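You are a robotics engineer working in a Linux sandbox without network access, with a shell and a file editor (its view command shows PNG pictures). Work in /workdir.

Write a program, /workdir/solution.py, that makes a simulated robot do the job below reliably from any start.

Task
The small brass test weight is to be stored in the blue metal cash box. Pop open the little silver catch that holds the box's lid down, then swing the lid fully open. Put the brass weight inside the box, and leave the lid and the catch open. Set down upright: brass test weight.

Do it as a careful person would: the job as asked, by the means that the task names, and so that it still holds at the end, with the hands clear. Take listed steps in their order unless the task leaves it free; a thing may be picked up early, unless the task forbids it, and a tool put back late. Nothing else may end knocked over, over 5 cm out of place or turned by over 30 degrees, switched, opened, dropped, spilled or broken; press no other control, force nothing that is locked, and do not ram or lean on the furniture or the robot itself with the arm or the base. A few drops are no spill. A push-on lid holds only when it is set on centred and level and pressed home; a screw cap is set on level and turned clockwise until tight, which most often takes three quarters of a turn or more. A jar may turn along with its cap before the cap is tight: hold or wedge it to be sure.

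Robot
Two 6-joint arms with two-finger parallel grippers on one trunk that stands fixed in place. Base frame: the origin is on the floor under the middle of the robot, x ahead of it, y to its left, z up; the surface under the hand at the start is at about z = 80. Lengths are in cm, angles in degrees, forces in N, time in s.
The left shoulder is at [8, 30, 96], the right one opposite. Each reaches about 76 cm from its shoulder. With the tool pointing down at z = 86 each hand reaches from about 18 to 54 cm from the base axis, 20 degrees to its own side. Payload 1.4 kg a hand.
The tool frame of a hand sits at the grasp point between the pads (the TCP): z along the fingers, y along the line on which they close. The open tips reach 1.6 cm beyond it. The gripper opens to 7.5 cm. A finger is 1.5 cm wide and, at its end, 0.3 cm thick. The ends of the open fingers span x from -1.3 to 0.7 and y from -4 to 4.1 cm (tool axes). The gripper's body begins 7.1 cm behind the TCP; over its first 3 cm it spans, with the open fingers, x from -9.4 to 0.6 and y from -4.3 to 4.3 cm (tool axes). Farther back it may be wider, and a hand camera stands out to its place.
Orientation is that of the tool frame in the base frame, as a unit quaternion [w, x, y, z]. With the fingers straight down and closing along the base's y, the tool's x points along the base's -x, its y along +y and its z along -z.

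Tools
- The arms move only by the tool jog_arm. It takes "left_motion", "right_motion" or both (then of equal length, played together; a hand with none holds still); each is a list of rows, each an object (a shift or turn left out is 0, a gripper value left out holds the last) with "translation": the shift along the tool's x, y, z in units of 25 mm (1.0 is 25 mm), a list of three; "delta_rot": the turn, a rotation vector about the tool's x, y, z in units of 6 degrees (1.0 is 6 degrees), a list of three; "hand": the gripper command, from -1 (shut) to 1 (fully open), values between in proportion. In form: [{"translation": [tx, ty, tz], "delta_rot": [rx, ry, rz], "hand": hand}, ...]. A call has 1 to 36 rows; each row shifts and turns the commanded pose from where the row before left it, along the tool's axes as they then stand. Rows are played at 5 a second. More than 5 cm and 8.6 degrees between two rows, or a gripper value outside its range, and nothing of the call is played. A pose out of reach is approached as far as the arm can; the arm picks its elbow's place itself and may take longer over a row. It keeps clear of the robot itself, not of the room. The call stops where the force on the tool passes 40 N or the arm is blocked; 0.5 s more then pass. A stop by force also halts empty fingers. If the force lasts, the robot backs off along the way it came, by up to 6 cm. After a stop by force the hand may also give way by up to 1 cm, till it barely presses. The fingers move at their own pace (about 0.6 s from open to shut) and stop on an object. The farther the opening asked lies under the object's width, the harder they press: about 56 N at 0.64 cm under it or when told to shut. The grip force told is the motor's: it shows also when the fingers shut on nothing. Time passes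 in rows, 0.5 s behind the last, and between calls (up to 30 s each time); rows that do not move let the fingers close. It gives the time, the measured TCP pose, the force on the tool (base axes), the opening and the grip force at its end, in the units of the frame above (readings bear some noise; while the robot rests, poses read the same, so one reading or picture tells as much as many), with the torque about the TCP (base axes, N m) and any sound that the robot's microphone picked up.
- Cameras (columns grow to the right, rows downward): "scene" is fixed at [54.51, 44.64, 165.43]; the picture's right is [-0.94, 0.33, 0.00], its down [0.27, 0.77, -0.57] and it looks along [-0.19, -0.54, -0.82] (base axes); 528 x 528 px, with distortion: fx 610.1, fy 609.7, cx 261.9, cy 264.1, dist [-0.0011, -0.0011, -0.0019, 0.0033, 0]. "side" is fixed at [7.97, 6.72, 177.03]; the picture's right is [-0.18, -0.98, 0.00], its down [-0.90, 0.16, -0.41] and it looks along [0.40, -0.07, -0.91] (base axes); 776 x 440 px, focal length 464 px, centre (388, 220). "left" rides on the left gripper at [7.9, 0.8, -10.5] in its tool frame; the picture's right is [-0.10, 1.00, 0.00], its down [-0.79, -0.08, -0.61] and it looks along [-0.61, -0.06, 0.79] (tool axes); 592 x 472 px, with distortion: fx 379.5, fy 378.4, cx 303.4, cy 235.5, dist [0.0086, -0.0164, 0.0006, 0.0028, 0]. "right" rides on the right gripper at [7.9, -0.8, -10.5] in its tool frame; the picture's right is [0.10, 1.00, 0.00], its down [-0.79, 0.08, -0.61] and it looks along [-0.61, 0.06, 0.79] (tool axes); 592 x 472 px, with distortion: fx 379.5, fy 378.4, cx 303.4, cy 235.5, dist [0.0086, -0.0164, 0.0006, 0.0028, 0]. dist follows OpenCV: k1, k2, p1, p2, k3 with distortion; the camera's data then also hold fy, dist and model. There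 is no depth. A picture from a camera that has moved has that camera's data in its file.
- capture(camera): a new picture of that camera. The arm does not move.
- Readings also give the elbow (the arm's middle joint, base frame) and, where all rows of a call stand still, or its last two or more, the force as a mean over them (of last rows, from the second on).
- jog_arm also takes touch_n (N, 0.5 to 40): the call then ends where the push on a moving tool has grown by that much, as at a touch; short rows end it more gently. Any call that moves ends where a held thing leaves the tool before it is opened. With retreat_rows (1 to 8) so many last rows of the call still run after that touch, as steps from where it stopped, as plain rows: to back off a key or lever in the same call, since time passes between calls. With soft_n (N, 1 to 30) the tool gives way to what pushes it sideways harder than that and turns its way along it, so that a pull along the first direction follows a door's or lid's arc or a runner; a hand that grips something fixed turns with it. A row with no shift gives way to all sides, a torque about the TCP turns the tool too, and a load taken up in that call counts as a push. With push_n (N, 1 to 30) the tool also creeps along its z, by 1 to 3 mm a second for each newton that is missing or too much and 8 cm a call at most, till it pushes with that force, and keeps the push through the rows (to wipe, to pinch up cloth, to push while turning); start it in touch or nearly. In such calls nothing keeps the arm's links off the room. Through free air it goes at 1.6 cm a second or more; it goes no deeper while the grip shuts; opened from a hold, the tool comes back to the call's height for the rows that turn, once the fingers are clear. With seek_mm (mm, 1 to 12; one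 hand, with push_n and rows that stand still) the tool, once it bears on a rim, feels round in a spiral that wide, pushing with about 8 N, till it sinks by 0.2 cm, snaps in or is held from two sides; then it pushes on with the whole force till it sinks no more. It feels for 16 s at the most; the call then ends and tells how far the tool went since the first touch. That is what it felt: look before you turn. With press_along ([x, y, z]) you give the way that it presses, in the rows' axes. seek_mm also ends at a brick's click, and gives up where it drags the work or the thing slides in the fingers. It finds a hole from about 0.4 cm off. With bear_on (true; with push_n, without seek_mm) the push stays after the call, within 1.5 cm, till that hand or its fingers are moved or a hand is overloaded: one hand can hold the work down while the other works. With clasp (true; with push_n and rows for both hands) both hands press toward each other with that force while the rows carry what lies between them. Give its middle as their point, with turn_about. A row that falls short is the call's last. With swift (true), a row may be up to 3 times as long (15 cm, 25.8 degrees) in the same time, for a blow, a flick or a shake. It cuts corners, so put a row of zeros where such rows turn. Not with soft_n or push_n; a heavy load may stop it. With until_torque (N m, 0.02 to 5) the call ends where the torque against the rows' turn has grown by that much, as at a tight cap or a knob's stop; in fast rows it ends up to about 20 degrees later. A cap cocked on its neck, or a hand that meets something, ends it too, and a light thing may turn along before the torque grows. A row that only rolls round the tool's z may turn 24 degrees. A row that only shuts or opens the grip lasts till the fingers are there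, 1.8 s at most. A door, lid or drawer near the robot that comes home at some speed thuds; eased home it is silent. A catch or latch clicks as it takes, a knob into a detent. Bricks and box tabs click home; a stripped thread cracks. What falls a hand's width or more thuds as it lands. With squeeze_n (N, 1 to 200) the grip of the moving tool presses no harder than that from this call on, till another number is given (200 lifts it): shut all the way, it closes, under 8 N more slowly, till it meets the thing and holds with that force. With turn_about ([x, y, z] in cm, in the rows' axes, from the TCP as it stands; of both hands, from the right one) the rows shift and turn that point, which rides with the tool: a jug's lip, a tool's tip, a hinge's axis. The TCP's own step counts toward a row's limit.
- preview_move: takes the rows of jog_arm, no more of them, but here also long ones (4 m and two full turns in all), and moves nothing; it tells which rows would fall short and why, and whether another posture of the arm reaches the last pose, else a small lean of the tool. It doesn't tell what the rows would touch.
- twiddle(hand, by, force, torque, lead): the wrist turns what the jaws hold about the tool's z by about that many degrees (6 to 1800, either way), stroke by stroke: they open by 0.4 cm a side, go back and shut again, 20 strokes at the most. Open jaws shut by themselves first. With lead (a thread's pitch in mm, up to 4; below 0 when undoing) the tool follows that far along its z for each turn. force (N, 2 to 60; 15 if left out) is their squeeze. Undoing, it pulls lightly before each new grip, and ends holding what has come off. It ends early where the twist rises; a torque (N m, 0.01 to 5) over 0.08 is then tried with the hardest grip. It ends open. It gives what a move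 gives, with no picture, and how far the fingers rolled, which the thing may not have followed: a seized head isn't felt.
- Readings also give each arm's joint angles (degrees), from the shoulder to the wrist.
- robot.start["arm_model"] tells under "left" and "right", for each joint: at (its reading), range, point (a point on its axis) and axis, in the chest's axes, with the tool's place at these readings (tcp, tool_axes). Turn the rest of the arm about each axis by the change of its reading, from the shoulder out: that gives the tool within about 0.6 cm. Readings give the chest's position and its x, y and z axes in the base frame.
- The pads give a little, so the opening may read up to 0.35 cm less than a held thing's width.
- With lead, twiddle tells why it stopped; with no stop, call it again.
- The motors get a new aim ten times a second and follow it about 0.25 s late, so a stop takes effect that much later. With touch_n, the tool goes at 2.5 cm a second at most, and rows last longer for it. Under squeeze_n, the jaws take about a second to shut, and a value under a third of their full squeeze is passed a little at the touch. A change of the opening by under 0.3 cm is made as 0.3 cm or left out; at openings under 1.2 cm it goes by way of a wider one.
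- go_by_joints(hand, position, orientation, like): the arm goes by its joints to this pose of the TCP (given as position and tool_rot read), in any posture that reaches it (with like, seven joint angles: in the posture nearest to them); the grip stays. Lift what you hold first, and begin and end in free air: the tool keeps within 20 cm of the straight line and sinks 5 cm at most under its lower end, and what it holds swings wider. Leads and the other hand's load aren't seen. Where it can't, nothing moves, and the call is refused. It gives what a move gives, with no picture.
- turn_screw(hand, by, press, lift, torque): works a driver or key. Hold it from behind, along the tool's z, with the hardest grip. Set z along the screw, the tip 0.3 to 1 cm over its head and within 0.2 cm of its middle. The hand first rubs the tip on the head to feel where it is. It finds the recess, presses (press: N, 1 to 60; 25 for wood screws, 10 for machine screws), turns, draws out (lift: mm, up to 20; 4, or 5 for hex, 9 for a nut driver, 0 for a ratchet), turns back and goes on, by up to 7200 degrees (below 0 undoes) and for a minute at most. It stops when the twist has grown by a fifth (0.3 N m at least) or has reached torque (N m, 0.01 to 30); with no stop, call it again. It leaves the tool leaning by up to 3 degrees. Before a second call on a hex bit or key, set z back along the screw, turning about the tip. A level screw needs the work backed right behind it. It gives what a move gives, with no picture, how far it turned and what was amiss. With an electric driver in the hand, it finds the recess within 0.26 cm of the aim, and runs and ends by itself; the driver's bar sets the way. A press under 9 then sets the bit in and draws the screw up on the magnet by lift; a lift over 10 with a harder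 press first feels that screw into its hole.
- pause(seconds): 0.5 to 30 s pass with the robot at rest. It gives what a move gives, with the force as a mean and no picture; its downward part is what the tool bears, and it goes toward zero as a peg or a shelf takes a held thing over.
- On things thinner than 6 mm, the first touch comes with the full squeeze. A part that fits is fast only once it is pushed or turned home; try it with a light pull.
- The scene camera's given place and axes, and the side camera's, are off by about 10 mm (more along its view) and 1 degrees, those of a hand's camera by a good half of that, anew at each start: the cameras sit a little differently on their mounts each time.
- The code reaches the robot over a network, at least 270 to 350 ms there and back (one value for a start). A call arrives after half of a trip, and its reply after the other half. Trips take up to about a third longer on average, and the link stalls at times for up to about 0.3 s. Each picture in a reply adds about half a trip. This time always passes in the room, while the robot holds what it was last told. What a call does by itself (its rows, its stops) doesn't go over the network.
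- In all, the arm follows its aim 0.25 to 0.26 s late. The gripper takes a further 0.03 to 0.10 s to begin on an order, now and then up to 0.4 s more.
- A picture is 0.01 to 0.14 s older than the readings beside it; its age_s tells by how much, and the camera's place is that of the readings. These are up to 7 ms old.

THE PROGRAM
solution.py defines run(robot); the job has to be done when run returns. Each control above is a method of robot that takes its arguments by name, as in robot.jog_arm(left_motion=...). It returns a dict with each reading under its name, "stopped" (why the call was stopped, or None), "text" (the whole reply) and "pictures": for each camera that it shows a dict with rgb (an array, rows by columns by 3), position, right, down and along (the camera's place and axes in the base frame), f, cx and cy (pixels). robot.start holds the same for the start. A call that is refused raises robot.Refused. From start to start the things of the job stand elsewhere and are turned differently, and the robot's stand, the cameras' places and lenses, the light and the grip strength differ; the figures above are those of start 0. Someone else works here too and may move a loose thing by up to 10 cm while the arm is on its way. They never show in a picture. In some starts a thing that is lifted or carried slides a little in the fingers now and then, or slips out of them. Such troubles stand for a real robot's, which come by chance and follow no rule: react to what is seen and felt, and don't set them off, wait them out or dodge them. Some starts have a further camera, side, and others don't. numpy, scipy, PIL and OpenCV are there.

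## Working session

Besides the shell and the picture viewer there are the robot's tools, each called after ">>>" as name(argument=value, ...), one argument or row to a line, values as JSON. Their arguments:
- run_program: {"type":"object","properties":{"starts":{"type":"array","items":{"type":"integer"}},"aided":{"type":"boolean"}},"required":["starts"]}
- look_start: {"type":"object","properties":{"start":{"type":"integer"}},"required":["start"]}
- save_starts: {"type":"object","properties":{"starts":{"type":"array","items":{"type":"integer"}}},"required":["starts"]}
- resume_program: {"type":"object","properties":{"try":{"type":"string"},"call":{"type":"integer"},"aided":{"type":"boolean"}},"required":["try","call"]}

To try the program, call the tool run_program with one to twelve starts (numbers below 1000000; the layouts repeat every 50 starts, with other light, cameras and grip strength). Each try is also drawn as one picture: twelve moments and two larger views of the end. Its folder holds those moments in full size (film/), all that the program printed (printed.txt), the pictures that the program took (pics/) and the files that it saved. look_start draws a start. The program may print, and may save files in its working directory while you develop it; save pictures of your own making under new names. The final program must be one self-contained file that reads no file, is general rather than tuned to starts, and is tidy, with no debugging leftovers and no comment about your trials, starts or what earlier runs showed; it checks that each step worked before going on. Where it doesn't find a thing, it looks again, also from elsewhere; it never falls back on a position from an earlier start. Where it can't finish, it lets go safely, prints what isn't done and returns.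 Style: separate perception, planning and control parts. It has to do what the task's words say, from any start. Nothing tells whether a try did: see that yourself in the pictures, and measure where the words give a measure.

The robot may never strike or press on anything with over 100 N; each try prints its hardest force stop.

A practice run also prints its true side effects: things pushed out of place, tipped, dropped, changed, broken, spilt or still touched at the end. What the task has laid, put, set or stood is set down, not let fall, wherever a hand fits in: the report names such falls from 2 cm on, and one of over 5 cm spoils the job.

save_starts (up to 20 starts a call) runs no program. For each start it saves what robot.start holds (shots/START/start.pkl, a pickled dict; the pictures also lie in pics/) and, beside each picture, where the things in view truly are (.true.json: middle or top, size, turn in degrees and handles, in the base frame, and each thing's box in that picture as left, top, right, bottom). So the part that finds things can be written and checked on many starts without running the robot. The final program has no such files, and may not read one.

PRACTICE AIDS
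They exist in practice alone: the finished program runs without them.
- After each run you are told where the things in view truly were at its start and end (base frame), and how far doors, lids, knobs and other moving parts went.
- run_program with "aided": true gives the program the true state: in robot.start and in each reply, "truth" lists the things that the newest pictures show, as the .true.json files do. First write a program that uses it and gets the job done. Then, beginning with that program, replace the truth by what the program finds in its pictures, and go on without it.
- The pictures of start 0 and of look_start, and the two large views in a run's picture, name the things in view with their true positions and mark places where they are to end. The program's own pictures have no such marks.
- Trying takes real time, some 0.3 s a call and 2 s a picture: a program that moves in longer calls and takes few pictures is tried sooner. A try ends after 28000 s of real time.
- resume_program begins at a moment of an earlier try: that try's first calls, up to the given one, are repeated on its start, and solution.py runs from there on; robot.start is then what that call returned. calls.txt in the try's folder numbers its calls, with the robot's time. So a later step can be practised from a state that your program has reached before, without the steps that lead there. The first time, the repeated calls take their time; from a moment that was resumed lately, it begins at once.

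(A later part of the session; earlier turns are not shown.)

>>> run_program(
  starts=[69,75,67,61,55,63,53,68],
  aided=true,
)

```text
start 69: the program ran to its end; ended at 637 s after 308 calls; force stops 0; side effects: none; picture: runs/027_start69/film.png
truly, at the start (base frame, cm): float box catch middle [65.0, -3.7, 85.5], turned to 0.0 degrees (shut 0.0, open 80.0); float box lid middle [58.0, -9.0, 87.9], turned to -0.0 degrees (shut 0.0, open 105.0); brass test weight middle [44.0, 22.3, 83.0], turned -143.0 degrees; float box middle [58.0, -9.3, 83.7], turned 130.0 degrees; print key middle [71.5, 43.0, 85.8], slid to -0.0 (shut 0.0, open 0.4); scale power switch middle [73.8, 35.8, 85.8], turned to -9.0 degrees (shut 9.0, open -9.0); label printer middle [74.6, 27.1, 83.6], turned -90.0 degrees; onion key middle [71.5, 49.4, 85.8], slid to -0.0 (shut 0.0, open 0.4); tare key middle [75.9, 44.0, 85.8], slid to -0.0 (shut 0.0, open 0.4); label roll lid middle [79.5, 27.1, 87.6], turned to -0.0 degrees (shut 0.0, open 105.0); lime key middle [71.5, 54.0, 85.8], slid to -0.0 (shut 0.0, open 0.4); chilli key middle [75.9, 49.4, 85.8], slid to -0.0 (shut 0.0, open 0.4); avocado key middle [71.5, 58.6, 85.8], slid to -0.0 (shut 0.0, open 0.4); cucumber key middle [75.9, 54.0, 85.8], slid to -0.0 (shut 0.0, open 0.4)
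truly, at the end (base frame, cm): float box catch middle [61.5, -3.0, 84.7], turned to 80.0 degrees (shut 0.0, open 80.0); float box lid middle [51.2, -19.2, 95.8], turned to 105.0 degrees (shut 0.0, open 105.0); brass test weight middle [49.2, -6.4, 83.3], turned -127.0 degrees; float box top [56.5, -10.4, 80.3], turned 150.0 degrees
truly, parts that move: float box catch turns from 0 (shut) to 80 (open) degrees: 0 at the start, 0 to 80 on the way, 80 at the end; float box lid turns from 0 (shut) to 105 (open) degrees: -0 at the start, -0 to 105 on the way, 105 at the end; print key slides from 0 (shut) to 4 (open) mm: -0 at the start, -0 to -0 on the way, -0 at the end; scale power switch turns from 9 (shut) to -9 (open) degrees: -9 at the start, -9 to -9 on the way, -9 at the end; onion key slides from 0 (shut) to 4 (open) mm: -0 at the start, -0 to -0 on the way, -0 at the end; tare key slides from 0 (shut) to 4 (open) mm: -0 at the start, -0 to -0 on the way, -0 at the end; label roll lid turns from 0 (shut) to 105 (open) degrees: -0 at the start, -0 to -0 on the way, -0 at the end; lime key slides from 0 (shut) to 4 (open) mm: -0 at the start, -0 to -0 on the way, -0 at the end

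start 75: the program ran to its end; ended at 420 s after 207 calls; force stops 0; side effects: none; picture: runs/027_start75/film.png
truly, at the start (base frame, cm): float box catch middle [66.2, -18.5, 85.5], turned to 0.0 degrees (shut 0.0, open 80.0); float box lid middle [57.8, -16.0, 87.9], turned to -0.0 degrees (shut 0.0, open 105.0); brass test weight middle [43.6, 22.1, 83.0], turned 93.0 degrees; float box middle [57.5, -16.1, 83.7], turned 76.0 degrees; print key middle [71.5, 28.0, 85.8], slid to -0.0 (shut 0.0, open 0.4); onion key middle [71.5, 34.4, 85.8], slid to -0.0 (shut 0.0, open 0.4); lime key middle [71.5, 39.0, 85.8], slid to -0.0 (shut 0.0, open 0.4); scale power switch middle [73.8, 20.8, 85.8], turned to -9.0 degrees (shut 9.0, open -9.0); tare key middle [75.9, 29.0, 85.8], slid to -0.0 (shut 0.0, open 0.4); chilli key middle [75.9, 34.4, 85.8], slid to -0.0 (shut 0.0, open 0.4); label printer middle [74.6, 12.1, 83.6], turned -90.0 degrees; label roll lid middle [79.5, 12.1, 87.6], turned to -0.0 degrees (shut 0.0, open 105.0)
truly, at the end (base frame, cm): float box catch middle [62.6, -21.7, 84.7], turned to 80.0 degrees (shut 0.0, open 80.0); float box lid middle [46.0, -12.1, 95.8], turned to 105.0 degrees (shut 0.0, open 105.0); brass test weight middle [53.9, -19.4, 83.3], turned 87.0 degrees; float box top [54.9, -17.0, 80.3], turned 63.0 degrees; float box middle [54.9, -17.0, 83.7], turned 63.0 degrees
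truly, parts that move: float box catch turns from 0 (shut) to 80 (open) degrees: 0 at the start, 0 to 80 on the way, 80 at the end; float box lid turns from 0 (shut) to 105 (open) degrees: -0 at the start, -0 to 105 on the way, 105 at the end; print key slides from 0 (shut) to 4 (open) mm: -0 at the start, -0 to -0 on the way, -0 at the end; onion key slides from 0 (shut) to 4 (open) mm: -0 at the start, -0 to -0 on the way, -0 at the end; lime key slides from 0 (shut) to 4 (open) mm: -0 at the start, -0 to -0 on the way, -0 at the end; scale power switch turns from 9 (shut) to -9 (open) degrees: -9 at the start, -9 to -9 on the way, -9 at the end; tare key slides from 0 (shut) to 4 (open) mm: -0 at the start, -0 to -0 on the way, -0 at the end; chilli key slides from 0 (shut) to 4 (open) mm: -0 at the start, -0 to -0 on the way, -0 at the end

start 67: the program ran to its end; ended at 313 s after 160 calls; force stops 0; side effects: none; picture: runs/027_start67/film.png
truly, at the start (base frame, cm): float box catch middle [51.2, -7.5, 85.5], turned to 0.0 degrees (shut 0.0, open 80.0); float box lid middle [58.2, -12.7, 87.9], turned to -0.0 degrees (shut 0.0, open 105.0); brass test weight middle [51.9, 12.2, 83.0], turned -94.0 degrees; float box middle [58.5, -12.7, 83.7], turned -124.0 degrees; print key middle [76.5, 33.0, 85.8], slid to -0.0 (shut 0.0, open 0.4); onion key middle [76.5, 39.4, 85.8], slid to -0.0 (shut 0.0, open 0.4); lime key middle [76.5, 44.0, 85.8], slid to -0.0 (shut 0.0, open 0.4); scale power switch middle [78.8, 25.8, 85.8], turned to -9.0 degrees (shut 9.0, open -9.0); avocado key middle [76.5, 48.6, 85.8], slid to -0.0 (shut 0.0, open 0.4); tare key middle [80.9, 34.0, 85.8], slid to -0.0 (shut 0.0, open 0.4); label printer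 middle [79.6, 17.1, 83.6], turned -90.0 degrees; chilli key middle [80.9, 39.4, 85.8], slid to -0.0 (shut 0.0, open 0.4); cucumber key middle [80.9, 44.0, 85.8], slid to -0.0 (shut 0.0, open 0.4)
truly, at the end (base frame, cm): float box catch middle [50.8, -8.4, 84.7], turned to 80.0 degrees (shut 0.0, open 80.0); float box lid middle [66.8, -19.1, 95.8], turned to 105.0 degrees (shut 0.0, open 105.0); brass test weight middle [58.2, -14.1, 83.3], turned -164.0 degrees; float box top [58.2, -13.7, 80.3], turned -121.0 degrees
truly, parts that move: float box catch turns from 0 (shut) to 80 (open) degrees: 0 at the start, 0 to 80 on the way, 80 at the end; float box lid turns from 0 (shut) to 105 (open) degrees: -0 at the start, -0 to 105 on the way, 105 at the end; print key slides from 0 (shut) to 4 (open) mm: -0 at the start, -0 to -0 on the way, -0 at the end; onion key slides from 0 (shut) to 4 (open) mm: -0 at the start, -0 to -0 on the way, -0 at the end; lime key slides from 0 (shut) to 4 (open) mm: -0 at the start, -0 to -0 on the way, -0 at the end; scale power switch turns from 9 (shut) to -9 (open) degrees: -9 at the start, -9 to -9 on the way, -9 at the end; avocado key slides from 0 (shut) to 4 (open) mm: -0 at the start, -0 to -0 on the way, -0 at the end; tare key slides from 0 (shut) to 4 (open) mm: -0 at the start, -0 to -0 on the way, -0 at the end

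start 61: the program ran to its end; ended at 341 s after 165 calls; force stops 0; side effects: none; picture: runs/027_start61/film.png
truly, at the start (base frame, cm): float box catch middle [55.4, 0.3, 85.5], turned to 0.0 degrees (shut 0.0, open 80.0); float box lid middle [58.4, -8.0, 87.9], turned to -0.0 degrees (shut 0.0, open 105.0); brass test weight middle [59.9, 8.8, 83.0], turned 131.0 degrees; float box middle [58.7, -8.1, 83.7], turned -157.0 degrees; print key middle [71.5, 38.0, 85.8], slid to -0.0 (shut 0.0, open 0.4); scale power switch middle [73.8, 30.8, 85.8], turned to -9.0 degrees (shut 9.0, open -9.0); onion key middle [71.5, 44.4, 85.8], slid to -0.0 (shut 0.0, open 0.4); label printer middle [74.6, 22.1, 83.6], turned -90.0 degrees; lime key middle [71.5, 49.0, 85.8], slid to -0.0 (shut 0.0, open 0.4); tare key middle [75.9, 39.0, 85.8], slid to -0.0 (shut 0.0, open 0.4); chilli key middle [75.9, 44.4, 85.8], slid to -0.0 (shut 0.0, open 0.4); avocado key middle [71.5, 53.6, 85.8], slid to -0.0 (shut 0.0, open 0.4); label roll lid middle [79.5, 22.1, 87.6], turned to -0.0 degrees (shut 0.0, open 105.0); cucumber key middle [75.9, 49.0, 85.8], slid to -0.0 (shut 0.0, open 0.4); tomato key middle [75.9, 53.6, 85.8], slid to -0.0 (shut 0.0, open 0.4)
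truly, at the end (base frame, cm): float box catch middle [56.0, 0.0, 84.7], turned to 80.0 degrees (shut 0.0, open 80.0); float box lid middle [62.7, -18.0, 95.8], turned to 105.0 degrees (shut 0.0, open 105.0); brass test weight middle [54.9, -10.1, 83.3], turned 36.0 degrees; float box top [58.9, -8.6, 80.3], turned -157.0 degrees
truly, parts that move: float box catch turns from 0 (shut) to 80 (open) degrees: 0 at the start, 0 to 80 on the way, 80 at the end; float box lid turns from 0 (shut) to 105 (open) degrees: -0 at the start, -0 to 105 on the way, 105 at the end; print key slides from 0 (shut) to 4 (open) mm: -0 at the start, -0 to -0 on the way, -0 at the end; scale power switch turns from 9 (shut) to -9 (open) degrees: -9 at the start, -9 to -9 on the way, -9 at the end; onion key slides from 0 (shut) to 4 (open) mm: -0 at the start, -0 to -0 on the way, -0 at the end; lime key slides from 0 (shut) to 4 (open) mm: -0 at the start, -0 to -0 on the way, -0 at the end; tare key slides from 0 (shut) to 4 (open) mm: -0 at the start, -0 to -0 on the way, -0 at the end; chilli key slides from 0 (shut) to 4 (open) mm: -0 at the start, -0 to -0 on the way, -0 at the end

start 55: the program ran to its end; ended at 526 s after 198 calls; force stops 0; side effects: none; picture: runs/027_start55/film.png
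truly, at the start (base frame, cm): float box catch middle [64.3, 4.8, 85.5], turned to 0.0 degrees (shut 0.0, open 80.0); float box lid middle [61.1, -3.3, 87.9], turned to -0.0 degrees (shut 0.0, open 105.0); brass test weight middle [65.7, 11.3, 83.0], turned -88.0 degrees; float box middle [61.2, -3.6, 83.7], turned 161.0 degrees
truly, at the end (base frame, cm): float box catch middle [64.4, 4.1, 84.7], turned to 79.9 degrees (shut 0.0, open 80.0); float box lid middle [57.8, -13.9, 95.8], turned to 105.0 degrees (shut 0.0, open 105.0); brass test weight middle [57.7, -3.6, 83.3], turned 115.0 degrees; float box top [61.0, -4.3, 80.3], turned 162.0 degrees
truly, parts that move: float box catch turns from 0 (shut) to 80 (open) degrees: 0 at the start, 0 to 80 on the way, 79.9 at the end; float box lid turns from 0 (shut) to 105 (open) degrees: -0 at the start, -0 to 105 on the way, 105 at the end; scale power switch turns from 9 (shut) to -9 (open) degrees: -9 at the start, -9 to -9 on the way, -9 at the end; print key slides from 0 (shut) to 4 (open) mm: -0 at the start, -0 to -0 on the way, -0 at the end; label roll lid turns from 0 (shut) to 105 (open) degrees: -0 at the start, -0 to -0 on the way, -0 at the end; onion key slides from 0 (shut) to 4 (open) mm: -0 at the start, -0 to -0 on the way, -0 at the end; lime key slides from 0 (shut) to 4 (open) mm: -0 at the start, -0 to -0 on the way, -0 at the end; dial scale needle turns from -45 (shut) to 390 (open) degrees: 0.2 at the start, 0.2 to 0.2 on the way, 0.2 at the end

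start 63: the program ran to its end; ended at 363 s after 190 calls; force stops 0; side effects: none; picture: runs/027_start63/film.png
truly, at the start (base frame, cm): float box catch middle [46.4, -4.8, 85.5], turned to 0.0 degrees (shut 0.0, open 80.0); float box lid middle [45.1, 3.9, 87.9], turned to -0.0 degrees (shut 0.0, open 105.0); brass test weight middle [49.5, 38.3, 83.0], turned -173.0 degrees; float box middle [44.9, 4.1, 83.7], turned 11.0 degrees; print key middle [71.5, 43.0, 85.8], slid to -0.0 (shut 0.0, open 0.4); scale power switch middle [73.8, 35.8, 85.8], turned to -9.0 degrees (shut 9.0, open -9.0); label printer middle [74.6, 27.1, 83.6], turned -90.0 degrees; onion key middle [71.5, 49.4, 85.8], slid to -0.0 (shut 0.0, open 0.4); tare key middle [75.9, 44.0, 85.8], slid to -0.0 (shut 0.0, open 0.4); lime key middle [71.5, 54.0, 85.8], slid to -0.0 (shut 0.0, open 0.4); label roll lid middle [79.5, 27.1, 87.6], turned to -0.0 degrees (shut 0.0, open 105.0); chilli key middle [75.9, 49.4, 85.8], slid to -0.0 (shut 0.0, open 0.4); avocado key middle [71.5, 58.6, 85.8], slid to -0.0 (shut 0.0, open 0.4); cucumber key middle [75.9, 54.0, 85.8], slid to -0.0 (shut 0.0, open 0.4)
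truly, at the end (base frame, cm): float box catch middle [45.7, -4.7, 84.7], turned to 80.0 degrees (shut 0.0, open 80.0); float box lid middle [43.1, 14.3, 95.8], turned to 105.0 degrees (shut 0.0, open 105.0); brass test weight middle [41.9, 3.5, 83.3], turned 108.0 degrees; float box top [44.7, 4.3, 80.3], turned 10.0 degrees
truly, parts that move: float box catch turns from 0 (shut) to 80 (open) degrees: 0 at the start, 0 to 80 on the way, 80 at the end; float box lid turns from 0 (shut) to 105 (open) degrees: -0 at the start, -0 to 105 on the way, 105 at the end; print key slides from 0 (shut) to 4 (open) mm: -0 at the start, -0 to -0 on the way, -0 at the end; scale power switch turns from 9 (shut) to -9 (open) degrees: -9 at the start, -9 to -9 on the way, -9 at the end; onion key slides from 0 (shut) to 4 (open) mm: -0 at the start, -0 to -0 on the way, -0 at the end; tare key slides from 0 (shut) to 4 (open) mm: -0 at the start, -0 to -0 on the way, -0 at the end; lime key slides from 0 (shut) to 4 (open) mm: -0 at the start, -0 to -0 on the way, -0 at the end; label roll lid turns from 0 (shut) to 105 (open) degrees: -0 at the start, -0 to -0 on the way, -0 at the end

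start 53: the program ran to its end; ended at 272 s after 146 calls; force stops 0; side effects: none; picture: runs/027_start53/film.png
truly, at the start (base frame, cm): float box catch middle [37.0, -4.3, 85.5], turned to 0.0 degrees (shut 0.0, open 80.0); float box lid middle [45.8, -3.8, 87.9], turned to -0.0 degrees (shut 0.0, open 105.0); brass test weight middle [55.2, 31.6, 83.0], turned -143.0 degrees; float box middle [46.0, -3.6, 83.7], turned -84.0 degrees; print key middle [71.5, 38.0, 85.8], slid to -0.0 (shut 0.0, open 0.4); scale power switch middle [73.8, 30.8, 85.8], turned to -9.0 degrees (shut 9.0, open -9.0); onion key middle [71.5, 44.4, 85.8], slid to -0.0 (shut 0.0, open 0.4); label printer middle [74.6, 22.1, 83.6], turned -90.0 degrees; lime key middle [71.5, 49.0, 85.8], slid to -0.0 (shut 0.0, open 0.4); tare key middle [75.9, 39.0, 85.8], slid to -0.0 (shut 0.0, open 0.4); chilli key middle [75.9, 44.4, 85.8], slid to -0.0 (shut 0.0, open 0.4); avocado key middle [71.5, 53.6, 85.8], slid to -0.0 (shut 0.0, open 0.4); label roll lid middle [79.5, 22.1, 87.6], turned to -0.0 degrees (shut 0.0, open 105.0); cucumber key middle [75.9, 49.0, 85.8], slid to -0.0 (shut 0.0, open 0.4); tomato key middle [75.9, 53.6, 85.8], slid to -0.0 (shut 0.0, open 0.4)
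truly, at the end (base frame, cm): float box catch middle [37.7, -2.7, 84.7], turned to 80.0 degrees (shut 0.0, open 80.0); float box lid middle [56.8, -2.3, 95.8], turned to 105.0 degrees (shut 0.0, open 105.0); brass test weight middle [44.1, -3.3, 83.3], turned -140.0 degrees; float box top [46.7, -2.8, 80.3], turned -86.0 degrees
truly, parts that move: float box catch turns from 0 (shut) to 80 (open) degrees: 0 at the start, 0 to 80 on the way, 80 at the end; float box lid turns from 0 (shut) to 105 (open) degrees: -0 at the start, -0 to 105 on the way, 105 at the end; print key slides from 0 (shut) to 4 (open) mm: -0 at the start, -0 to -0 on the way, -0 at the end; scale power switch turns from 9 (shut) to -9 (open) degrees: -9 at the start, -9 to -9 on the way, -9 at the end; onion key slides from 0 (shut) to 4 (open) mm: -0 at the start, -0 to -0 on the way, -0 at the end; lime key slides from 0 (shut) to 4 (open) mm: -0 at the start, -0 to -0 on the way, -0 at the end; tare key slides from 0 (shut) to 4 (open) mm: -0 at the start, -0 to -0 on the way, -0 at the end; chilli key slides from 0 (shut) to 4 (open) mm: -0 at the start, -0 to -0 on the way, -0 at the end

start 68: the program ran to its end; ended at 350 s after 153 calls; force stops 0; side effects: none; picture: runs/027_start68/film.png
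truly, at the start (base frame, cm): float box catch middle [44.8, 17.9, 85.5], turned to 0.0 degrees (shut 0.0, open 80.0); float box lid middle [46.1, 9.2, 87.9], turned to -0.0 degrees (shut 0.0, open 105.0); brass test weight middle [46.4, 28.0, 83.0], turned -96.0 degrees; float box middle [46.3, 9.0, 83.7], turned -168.0 degrees; print key middle [71.5, 43.0, 85.8], slid to -0.0 (shut 0.0, open 0.4); scale power switch middle [73.8, 35.8, 85.8], turned to -9.0 degrees (shut 9.0, open -9.0); label printer middle [74.6, 27.1, 83.6], turned -90.0 degrees; onion key middle [71.5, 49.4, 85.8], slid to -0.0 (shut 0.0, open 0.4); tare key middle [75.9, 44.0, 85.8], slid to -0.0 (shut 0.0, open 0.4); lime key middle [71.5, 54.0, 85.8], slid to -0.0 (shut 0.0, open 0.4); label roll lid middle [79.5, 27.1, 87.6], turned to -0.0 degrees (shut 0.0, open 105.0); chilli key middle [75.9, 49.4, 85.8], slid to -0.0 (shut 0.0, open 0.4); avocado key middle [71.5, 58.6, 85.8], slid to -0.0 (shut 0.0, open 0.4); cucumber key middle [75.9, 54.0, 85.8], slid to -0.0 (shut 0.0, open 0.4)
truly, at the end (base frame, cm): float box catch middle [45.8, 17.3, 84.7], turned to 80.0 degrees (shut 0.0, open 80.0); float box lid middle [48.3, -1.7, 95.8], turned to 105.0 degrees (shut 0.0, open 105.0); brass test weight middle [46.9, 10.2, 83.3], turned -65.0 degrees; float box top [46.7, 8.4, 80.3], turned -170.0 degrees; float box middle [46.7, 8.4, 83.7], turned -170.0 degrees
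truly, parts that move: float box catch turns from 0 (shut) to 80 (open) degrees: 0 at the start, 0 to 80 on the way, 80 at the end; float box lid turns from 0 (shut) to 105 (open) degrees: -0 at the start, -0 to 105 on the way, 105 at the end; print key slides from 0 (shut) to 4 (open) mm: -0 at the start, -0 to -0 on the way, -0 at the end; scale power switch turns from 9 (shut) to -9 (open) degrees: -9 at the start, -9 to -9 on the way, -9 at the end; onion key slides from 0 (shut) to 4 (open) mm: -0 at the start, -0 to -0 on the way, -0 at the end; tare key slides from 0 (shut) to 4 (open) mm: -0 at the start, -0 to -0 on the way, -0 at the end; lime key slides from 0 (shut) to 4 (open) mm: -0 at the start, -0 to -0 on the way, -0 at the end; label roll lid turns from 0 (shut) to 105 (open) degrees: -0 at the start, -0 to -0 on the way, -0 at the end
```

```bash
cd /workdir && ls && cat lg.sh mk.sh && wc -l src/*.py
```

```text
dev
lg.sh
mk.sh
mont.py
pics
runs
shots
solution.py
src
src_014
start0
tab.py
v
zoom.py
#!/bin/bash
# usage: lg.sh run [pattern to drop]
for d in /workdir/runs/$1_start${2:-*}; do echo "== $(basename $d)"; grep -v " play " $d/log.txt | grep -v "see_box . ok\|  weight s[ci]\|exp 0 seen 0\|place_for.* stay" | sed 's/ tip\[.*//; s/,83.0\/0\]/]/; s/^#//' | cut -c1-150; done
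#!/bin/bash
# usage: mk.sh verbose [devfile]
cd /workdir; (cat src/*.py; echo "VERBOSE=$1"; cat dev/wrap.py $2) > solution.py; python3 -c "import solution"
   369 src/a_geometry.py
   701 src/b_perception.py
   198 src/c_planning.py
   118 src/d_catch.py
   255 src/e_lid.py
   242 src/f_weight.py
   176 src/g_control.py
   446 src/h_job.py
  2505 total
```

```bash
cd /workdir && ./lg.sh 027 55 | cut -c1-220 | head -120
```

```text
== 027_start55
9 find_box True [ 58.54  -2.64 161.11] lid0.0 edge0.0 home[0.0,0] T[c0.0 l-0.0 b61.2,-3.6,161.0 w65.7,11.3]
39 read_catch exp 40 seen 44 (11.6) asp2.0 -> 44 T[c45.2 l-0.0 b61.2,-3.6,162.0 w65.7,11.3]
39 push_catch left -3.0 35-40
41 see_box l BAD s0.46 c0.32 d0.70 sur0.2 box[ 59.89  -3.65 160.98] lid0.0
62 read_catch exp 77 seen 78 (11.1) asp2.0 -> 78 T[c79.8 l-0.0 b61.3,-3.7,161.0 w65.7,11.3]
62 push_catch left -2.9 69-80
85 swing left w0.8 legs1 -0.1 T[c79.9 l105.0 b61.2,-3.9,161.0 w65.7,11.3]
87 open_lid 105.0 home[0.4,0] T[c79.9 l105.0 b61.2,-3.9,161.0 w65.7,11.3]
89 find_box True [ 59.89  -3.85 160.93] lid105.0 edge47.0 home[0.1,0] T[c79.9 l105.0 b61.2,-3.9,161.0 w65.7,11.3]
94  weight left 0.94 [64.92 11.04 82.59] up1
96  weight left 0.92 [64.83 10.94 82.82] up1
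100 PRINT A step failed: the left arm was stopped: stopped in row 6 (left hand): the held thing left the tool; the commanded pose is now the measured 
102 find_box True [ 59.88  -3.81 161.07] lid105.0 edge47.0 home[0.1,0] T[c79.9 l105.0 b61.2,-3.9,161.0 w61.6,14.3,83.1/1]
103 find_box True [ 59.89  -3.82 161.07] lid105.0 edge47.0 home[0.1,0] T[c79.9 l105.0 b61.2,-3.9,161.0 w61.6,14.3,83.1/1]
103 open_lid 105.0 home[0.1,0] T[c79.9 l105.0 b61.2,-3.9,161.0 w61.6,14.3,83.1/1]
104  load 0.63 shift[2.01 0.05 0.76] turn[0.   9.08 0.  ] T[c79.9 l105.0 b61.2,-3.9,161.0 w61.6,14.3,83.1/1]
105 PRINT A step failed: the left arm was stopped: stopped in row 10 (left hand): the held thing left the tool; the commanded pose is now the measured
108 find_box False [ 59.89  -3.82 161.07] lid105.0 edge47.0 home[0.1,0] T[c79.9 l105.0 b61.0,-4.3,162.0 w60.3,9.1]
110 find_box True [ 59.74  -4.28 162.22] lid105.0 edge47.0 home[0.6,-1] T[c79.9 l105.0 b61.0,-4.3,162.0 w60.3,9.1]
111 open_lid 105.0 home[0.6,-1] T[c79.9 l105.0 b61.0,-4.3,162.0 w60.3,9.1]
112 find_box True [ 59.74  -4.28 162.21] lid105.0 edge47.0 home[0.6,-1] T[c79.9 l105.0 b61.0,-4.3,162.0 w60.3,9.1]
117  weight left 0.78 [59.23  7.98 82.47] up1
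117 pick_up l p-57K -4.2 [59.36  8.87] w7.48 strain[0. 0. 0. 0. 0. 0.] T[c79.9 l105.0 b61.0,-4.3,162.0 w60.3,9.1]
117 PRINT A step failed: there is no way to move the weight. T[c79.9 l105.0 b61.0,-4.3,162.0 w60.3,9.1]
120 find_box True [ 59.72  -4.27 161.97] lid105.0 edge47.0 home[0.6,-1] T[c79.9 l105.0 b61.0,-4.3,162.0 w60.3,9.1]
122 find_box True [ 59.72  -4.28 161.97] lid105.0 edge47.0 home[0.6,-1] T[c79.9 l105.0 b61.0,-4.3,162.0 w60.3,9.1]
123 open_lid 105.0 home[0.6,-1] T[c79.9 l105.0 b61.0,-4.3,162.0 w60.3,9.1]
124 find_box True [ 59.72  -4.28 161.96] lid105.0 edge47.0 home[0.6,-1] T[c79.9 l105.0 b61.0,-4.3,162.0 w60.3,9.1]
129  weight left 0.80 [59.17  8.08 82.51] up1
129 pick_up l p-57K -4.6 [59.48  8.74] w7.48 strain[0. 0. 0. 0. 0. 0.] T[c79.9 l105.0 b61.0,-4.3,162.0 w60.3,9.1]
129 PRINT A step failed: there is no way to move the weight. T[c79.9 l105.0 b61.0,-4.3,162.0 w60.3,9.1]
132 find_box True [ 59.71  -4.27 161.91] lid105.0 edge47.0 home[0.6,-1] T[c79.9 l105.0 b61.0,-4.3,162.0 w60.3,9.1]
134 find_box True [ 59.72  -4.28 161.9 ] lid105.0 edge47.0 home[0.6,-1] T[c79.9 l105.0 b61.0,-4.3,162.0 w60.3,9.1]
135 open_lid 105.0 home[0.6,-1] T[c79.9 l105.0 b61.0,-4.3,162.0 w60.3,9.1]
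136 find_box True [ 59.73  -4.28 161.89] lid105.0 edge47.0 home[0.6,-1] T[c79.9 l105.0 b61.0,-4.3,162.0 w60.3,9.1]
141  weight left 0.86 [59.26  7.84 82.62] up1
141 pick_up l p-57K -4.3 [59.42  8.86] w7.48 strain[0. 0. 0. 0. 0. 0.] T[c79.9 l105.0 b61.0,-4.3,162.0 w60.3,9.1]
141 PRINT A step failed: there is no way to move the weight. T[c79.9 l105.0 b61.0,-4.3,162.0 w60.3,9.1]
144 find_box True [ 59.74  -4.28 161.88] lid105.0 edge47.0 home[0.6,-1] T[c79.9 l105.0 b61.0,-4.3,162.0 w60.3,9.1]
146 find_box True [ 59.74  -4.28 161.87] lid105.0 edge47.0 home[0.6,-1] T[c79.9 l105.0 b61.0,-4.3,162.0 w60.3,9.1]
147 open_lid 105.0 home[0.6,-1] T[c79.9 l105.0 b61.0,-4.3,162.0 w60.3,9.1]
148 find_box True [ 59.75  -4.29 161.87] lid105.0 edge47.0 home[0.6,-1] T[c79.9 l105.0 b61.0,-4.3,162.0 w60.3,9.1]
153  weight left 0.81 [59.14  8.37 82.57] up1
153 pick_up l p-57K -4.6 [59.48  8.76] w7.48 strain[0. 0. 0. 0. 0. 0.] T[c79.9 l105.0 b61.0,-4.3,162.0 w60.3,9.1]
157  weight left 0.88 [58.95  0.79 83.31] up1
159  weight left 0.95 [59.    9.39 82.59] up1
162  weight left 0.92 [58.82  8.08 82.79] up1
171 pick_up l p-63K -13.3 [59.14  8.37] w2.24 strain[ 0.1  -0.92 -2.29 -0.49 -3.17 -0.03] T[c79.9 l105.0 b61.0,-4.3,162.0 w59.5,14.8,89.3/1]
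172  load 0.96 shift[ 0.25 -0.11 -0.27] turn[ 0.    1.47 -0.  ] T[c79.9 l105.0 b61.0,-4.3,162.0 w59.5,14.8,89.3/1]
177  load 0.85 shift[ 0.07 -0.04  0.02] turn[-0.    0.43  0.  ] T[c79.9 l105.0 b61.0,-4.3,162.0 w57.1,-3.2,93.3/1]
194  weight left 0.00 None
196  weight left 0.90 [56.21 -3.28 82.77] up1
196 put_down l p-63K -3.2 [56.92 -3.32] T[c79.9 l105.0 b61.0,-4.3,162.0 w57.7,-3.6,83.3/0]
198 find_box True [ 59.74  -4.29 161.84] lid105.0 edge47.0 home[0.6,-1] T[c79.9 l105.0 b61.0,-4.3,162.0 w57.7,-3.6,83.3/0]
198 PRINT The weight stands in the open box. T[c79.9 l105.0 b61.0,-4.3,162.0 w57.7,-3.6,83.3/0]
END calls 198 t525.7 cpu243 real785 T[c79.9 l105.0 b61.0,-4.3,162.0 w57.7,-3.6,83.3/0]
```

```bash
cd /workdir && sed -n 1,400p runs/027_start55/log.txt | awk '$1+0>=87 || 1' | grep -n "" | sed -n '/open_lid 105.0 home\[0.4/,/^.*117 PRINT/p' | cut -c1-260; cat runs/027_start55/calls.txt | sed -n 88,112p | cut -c1-260
```

```text
91:#87 open_lid 105.0 home[0.4,0] T[c79.9 l105.0 b61.2,-3.9,161.0 w65.7,11.3,83.0/0]
92:#88 play l tip[ 44.97 -32.13  21.48] lag[-0.09  0.12 -0.11] w3.36 T[c79.9 l105.0 b61.2,-3.9,161.0 w65.7,11.3,83.0/0]
93:#89 find_box True [ 59.89  -3.85 160.93] lid105.0 edge47.0 home[0.1,0] T[c79.9 l105.0 b61.2,-3.9,161.0 w65.7,11.3,83.0/0]
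94:#90  weight scene 0.86 [64.58 11.2  83.03] up1
95:#91 play l tip[ 45.08 -32.34  21.48] lag[-0.08  0.05 -0.18] w7.52 T[c79.9 l105.0 b61.2,-3.9,161.0 w65.7,11.3,83.0/0]
96:#92 play l tip[  4.18 -16.14   8.21] lag[0.34 0.01 0.56] w7.52 T[c79.9 l105.0 b61.2,-3.9,161.0 w65.7,11.3,83.0/0]
97:#93 see_box l ok s0.66 c0.38 d0.64 sur0.6 box[ 59.92  -3.85 161.02] lid105.0
98:#94  weight left 0.94 [64.92 11.04 82.59] up1
99:#95 play l tip[ -0.15 -15.76   3.16] lag[-0.09 -0.31  0.65] w7.52 T[c79.9 l105.0 b61.2,-3.9,161.0 w65.7,11.3,83.0/0]
100:#96  weight left 0.92 [64.83 10.94 82.82] up1
101:#97 play l tip[ -0.26 -15.56   1.  ] lag[-0.25 -0.27  1.  ] w7.52 T[c79.9 l105.0 b61.2,-3.9,161.0 w65.7,11.3,83.0/0]
102:#98 play l tip[ -0.27 -15.67   0.53] lag[-0.3  -0.36  0.67] w3.84 T[c79.9 l105.0 b61.2,-3.9,161.0 w65.7,11.3,83.1/0]
103:#99 play l tip[  1.04 -15.52   0.69] lag[ 1.26 -0.46 -1.91] w3.84 T[c79.9 l105.0 b61.2,-3.9,161.0 w64.6,11.6,83.1/3]
104:#100 PRINT A step failed: the left arm was stopped: stopped in row 6 (left hand): the held thing left the tool; the commanded pose is now the measured one. T[c79.9 l105.0 b61.2,-3.9,161.0 w64.6,11.6,83.1/0]
105:#101 play l tip[  2.7  -17.02   4.14] lag[-0.08  0.22 -1.53] w1.92 T[c79.9 l105.0 b61.2,-3.9,161.0 w61.6,14.3,83.1/1]
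106:#102 find_box True [ 59.88  -3.81 161.07] lid105.0 edge47.0 home[0.1,0] T[c79.9 l105.0 b61.2,-3.9,161.0 w61.6,14.3,83.1/1]
107:#103 find_box True [ 59.89  -3.82 161.07] lid105.0 edge47.0 home[0.1,0] T[c79.9 l105.0 b61.2,-3.9,161.0 w61.6,14.3,83.1/1]
108:#103 open_lid 105.0 home[0.1,0] T[c79.9 l105.0 b61.2,-3.9,161.0 w61.6,14.3,83.1/1]
109:#104  load 0.63 shift[2.01 0.05 0.76] turn[0.   9.08 0.  ] T[c79.9 l105.0 b61.2,-3.9,161.0 w61.6,14.3,83.1/1]
110:#105 PRINT A step failed: the left arm was stopped: stopped in row 10 (left hand): the held thing left the tool; the commanded pose is now the measured one. T[c79.9 l105.0 b61.0,-4.3,162.0 w60.3,9.1,83.0/0]
111:#106 play l tip[ 2.1  -3.74 14.83] lag[ 0.03 -0.02 -0.02] w0.0 T[c79.9 l105.0 b61.0,-4.3,162.0 w60.3,9.1,83.0/0]
112:#107 play l tip[ 0.17 -7.7  14.08] lag[0.15 0.12 0.69] w0.0 T[c79.9 l105.0 b61.0,-4.3,162.0 w60.3,9.1,83.0/0]
113:#108 find_box False [ 59.89  -3.82 161.07] lid105.0 edge47.0 home[0.1,0] T[c79.9 l105.0 b61.0,-4.3,162.0 w60.3,9.1,83.0/0]
114:#109 play l tip[ 45.2  -32.64  21.07] lag[-0.3  -0.09 -0.04] w0.0 T[c79.9 l105.0 b61.0,-4.3,162.0 w60.3,9.1,83.0/0]
115:#110 find_box True [ 59.74  -4.28 162.22] lid105.0 edge47.0 home[0.6,-1] T[c79.9 l105.0 b61.0,-4.3,162.0 w60.3,9.1,83.0/0]
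116:#111  weight scene 0.90 [59.35  8.86 82.67] up1
117:#111 open_lid 105.0 home[0.6,-1] T[c79.9 l105.0 b61.0,-4.3,162.0 w60.3,9.1,83.0/0]
118:#112 find_box True [ 59.74  -4.28 162.21] lid105.0 edge47.0 home[0.6,-1] T[c79.9 l105.0 b61.0,-4.3,162.0 w60.3,9.1,83.0/0]
119:#113  weight scene 0.90 [59.36  8.87 82.67] up1
120:#114 play l tip[ 44.76 -34.02  21.07] lag[-0.13 -0.12 -0.02] w7.48 T[c79.9 l105.0 b61.0,-4.3,162.0 w60.3,9.1,83.0/0]
121:#115 play l tip[  6.49 -16.55  12.32] lag[ 0.24 -0.01  0.47] w7.48 T[c79.9 l105.0 b61.0,-4.3,162.0 w60.3,9.1,83.0/0]
122:#116 see_box l ok s0.59 c0.65 d0.69 sur2.1 box[ 59.75  -4.31 161.74] lid105.0
123:#117  weight left 0.78 [59.23  7.98 82.47] up1
124:#117 pick_up l p-57K -4.2 [59.36  8.87] w7.48 strain[0. 0. 0. 0. 0. 0.] T[c79.9 l105.0 b61.0,-4.3,162.0 w60.3,9.1,83.0/0]
125:#117 PRINT A step failed: there is no way to move the weight. T[c79.9 l105.0 b61.0,-4.3,162.0 w60.3,9.1,83.0/0]
88 171.3 s jog_arm
89 171.7 s capture
90 181.3 s capture
91 185.7 s jog_arm
92 190.6 s jog_arm
93 190.9 s capture
94 192.2 s capture
95 194.9 s jog_arm
96 195.2 s capture
97 196.9 s jog_arm
98 198.9 s jog_arm
99 200.3 s jog_arm
100 202.5 s jog_arm
101 204.4 s jog_arm
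102 204.7 s capture
103 215.6 s capture
104 226.4 s capture
105 231.6 s jog_arm
106 232.8 s jog_arm
107 234.7 s jog_arm
108 235.0 s capture
109 251.3 s jog_arm
110 251.6 s capture
111 261.2 s capture
112 261.7 s capture
```

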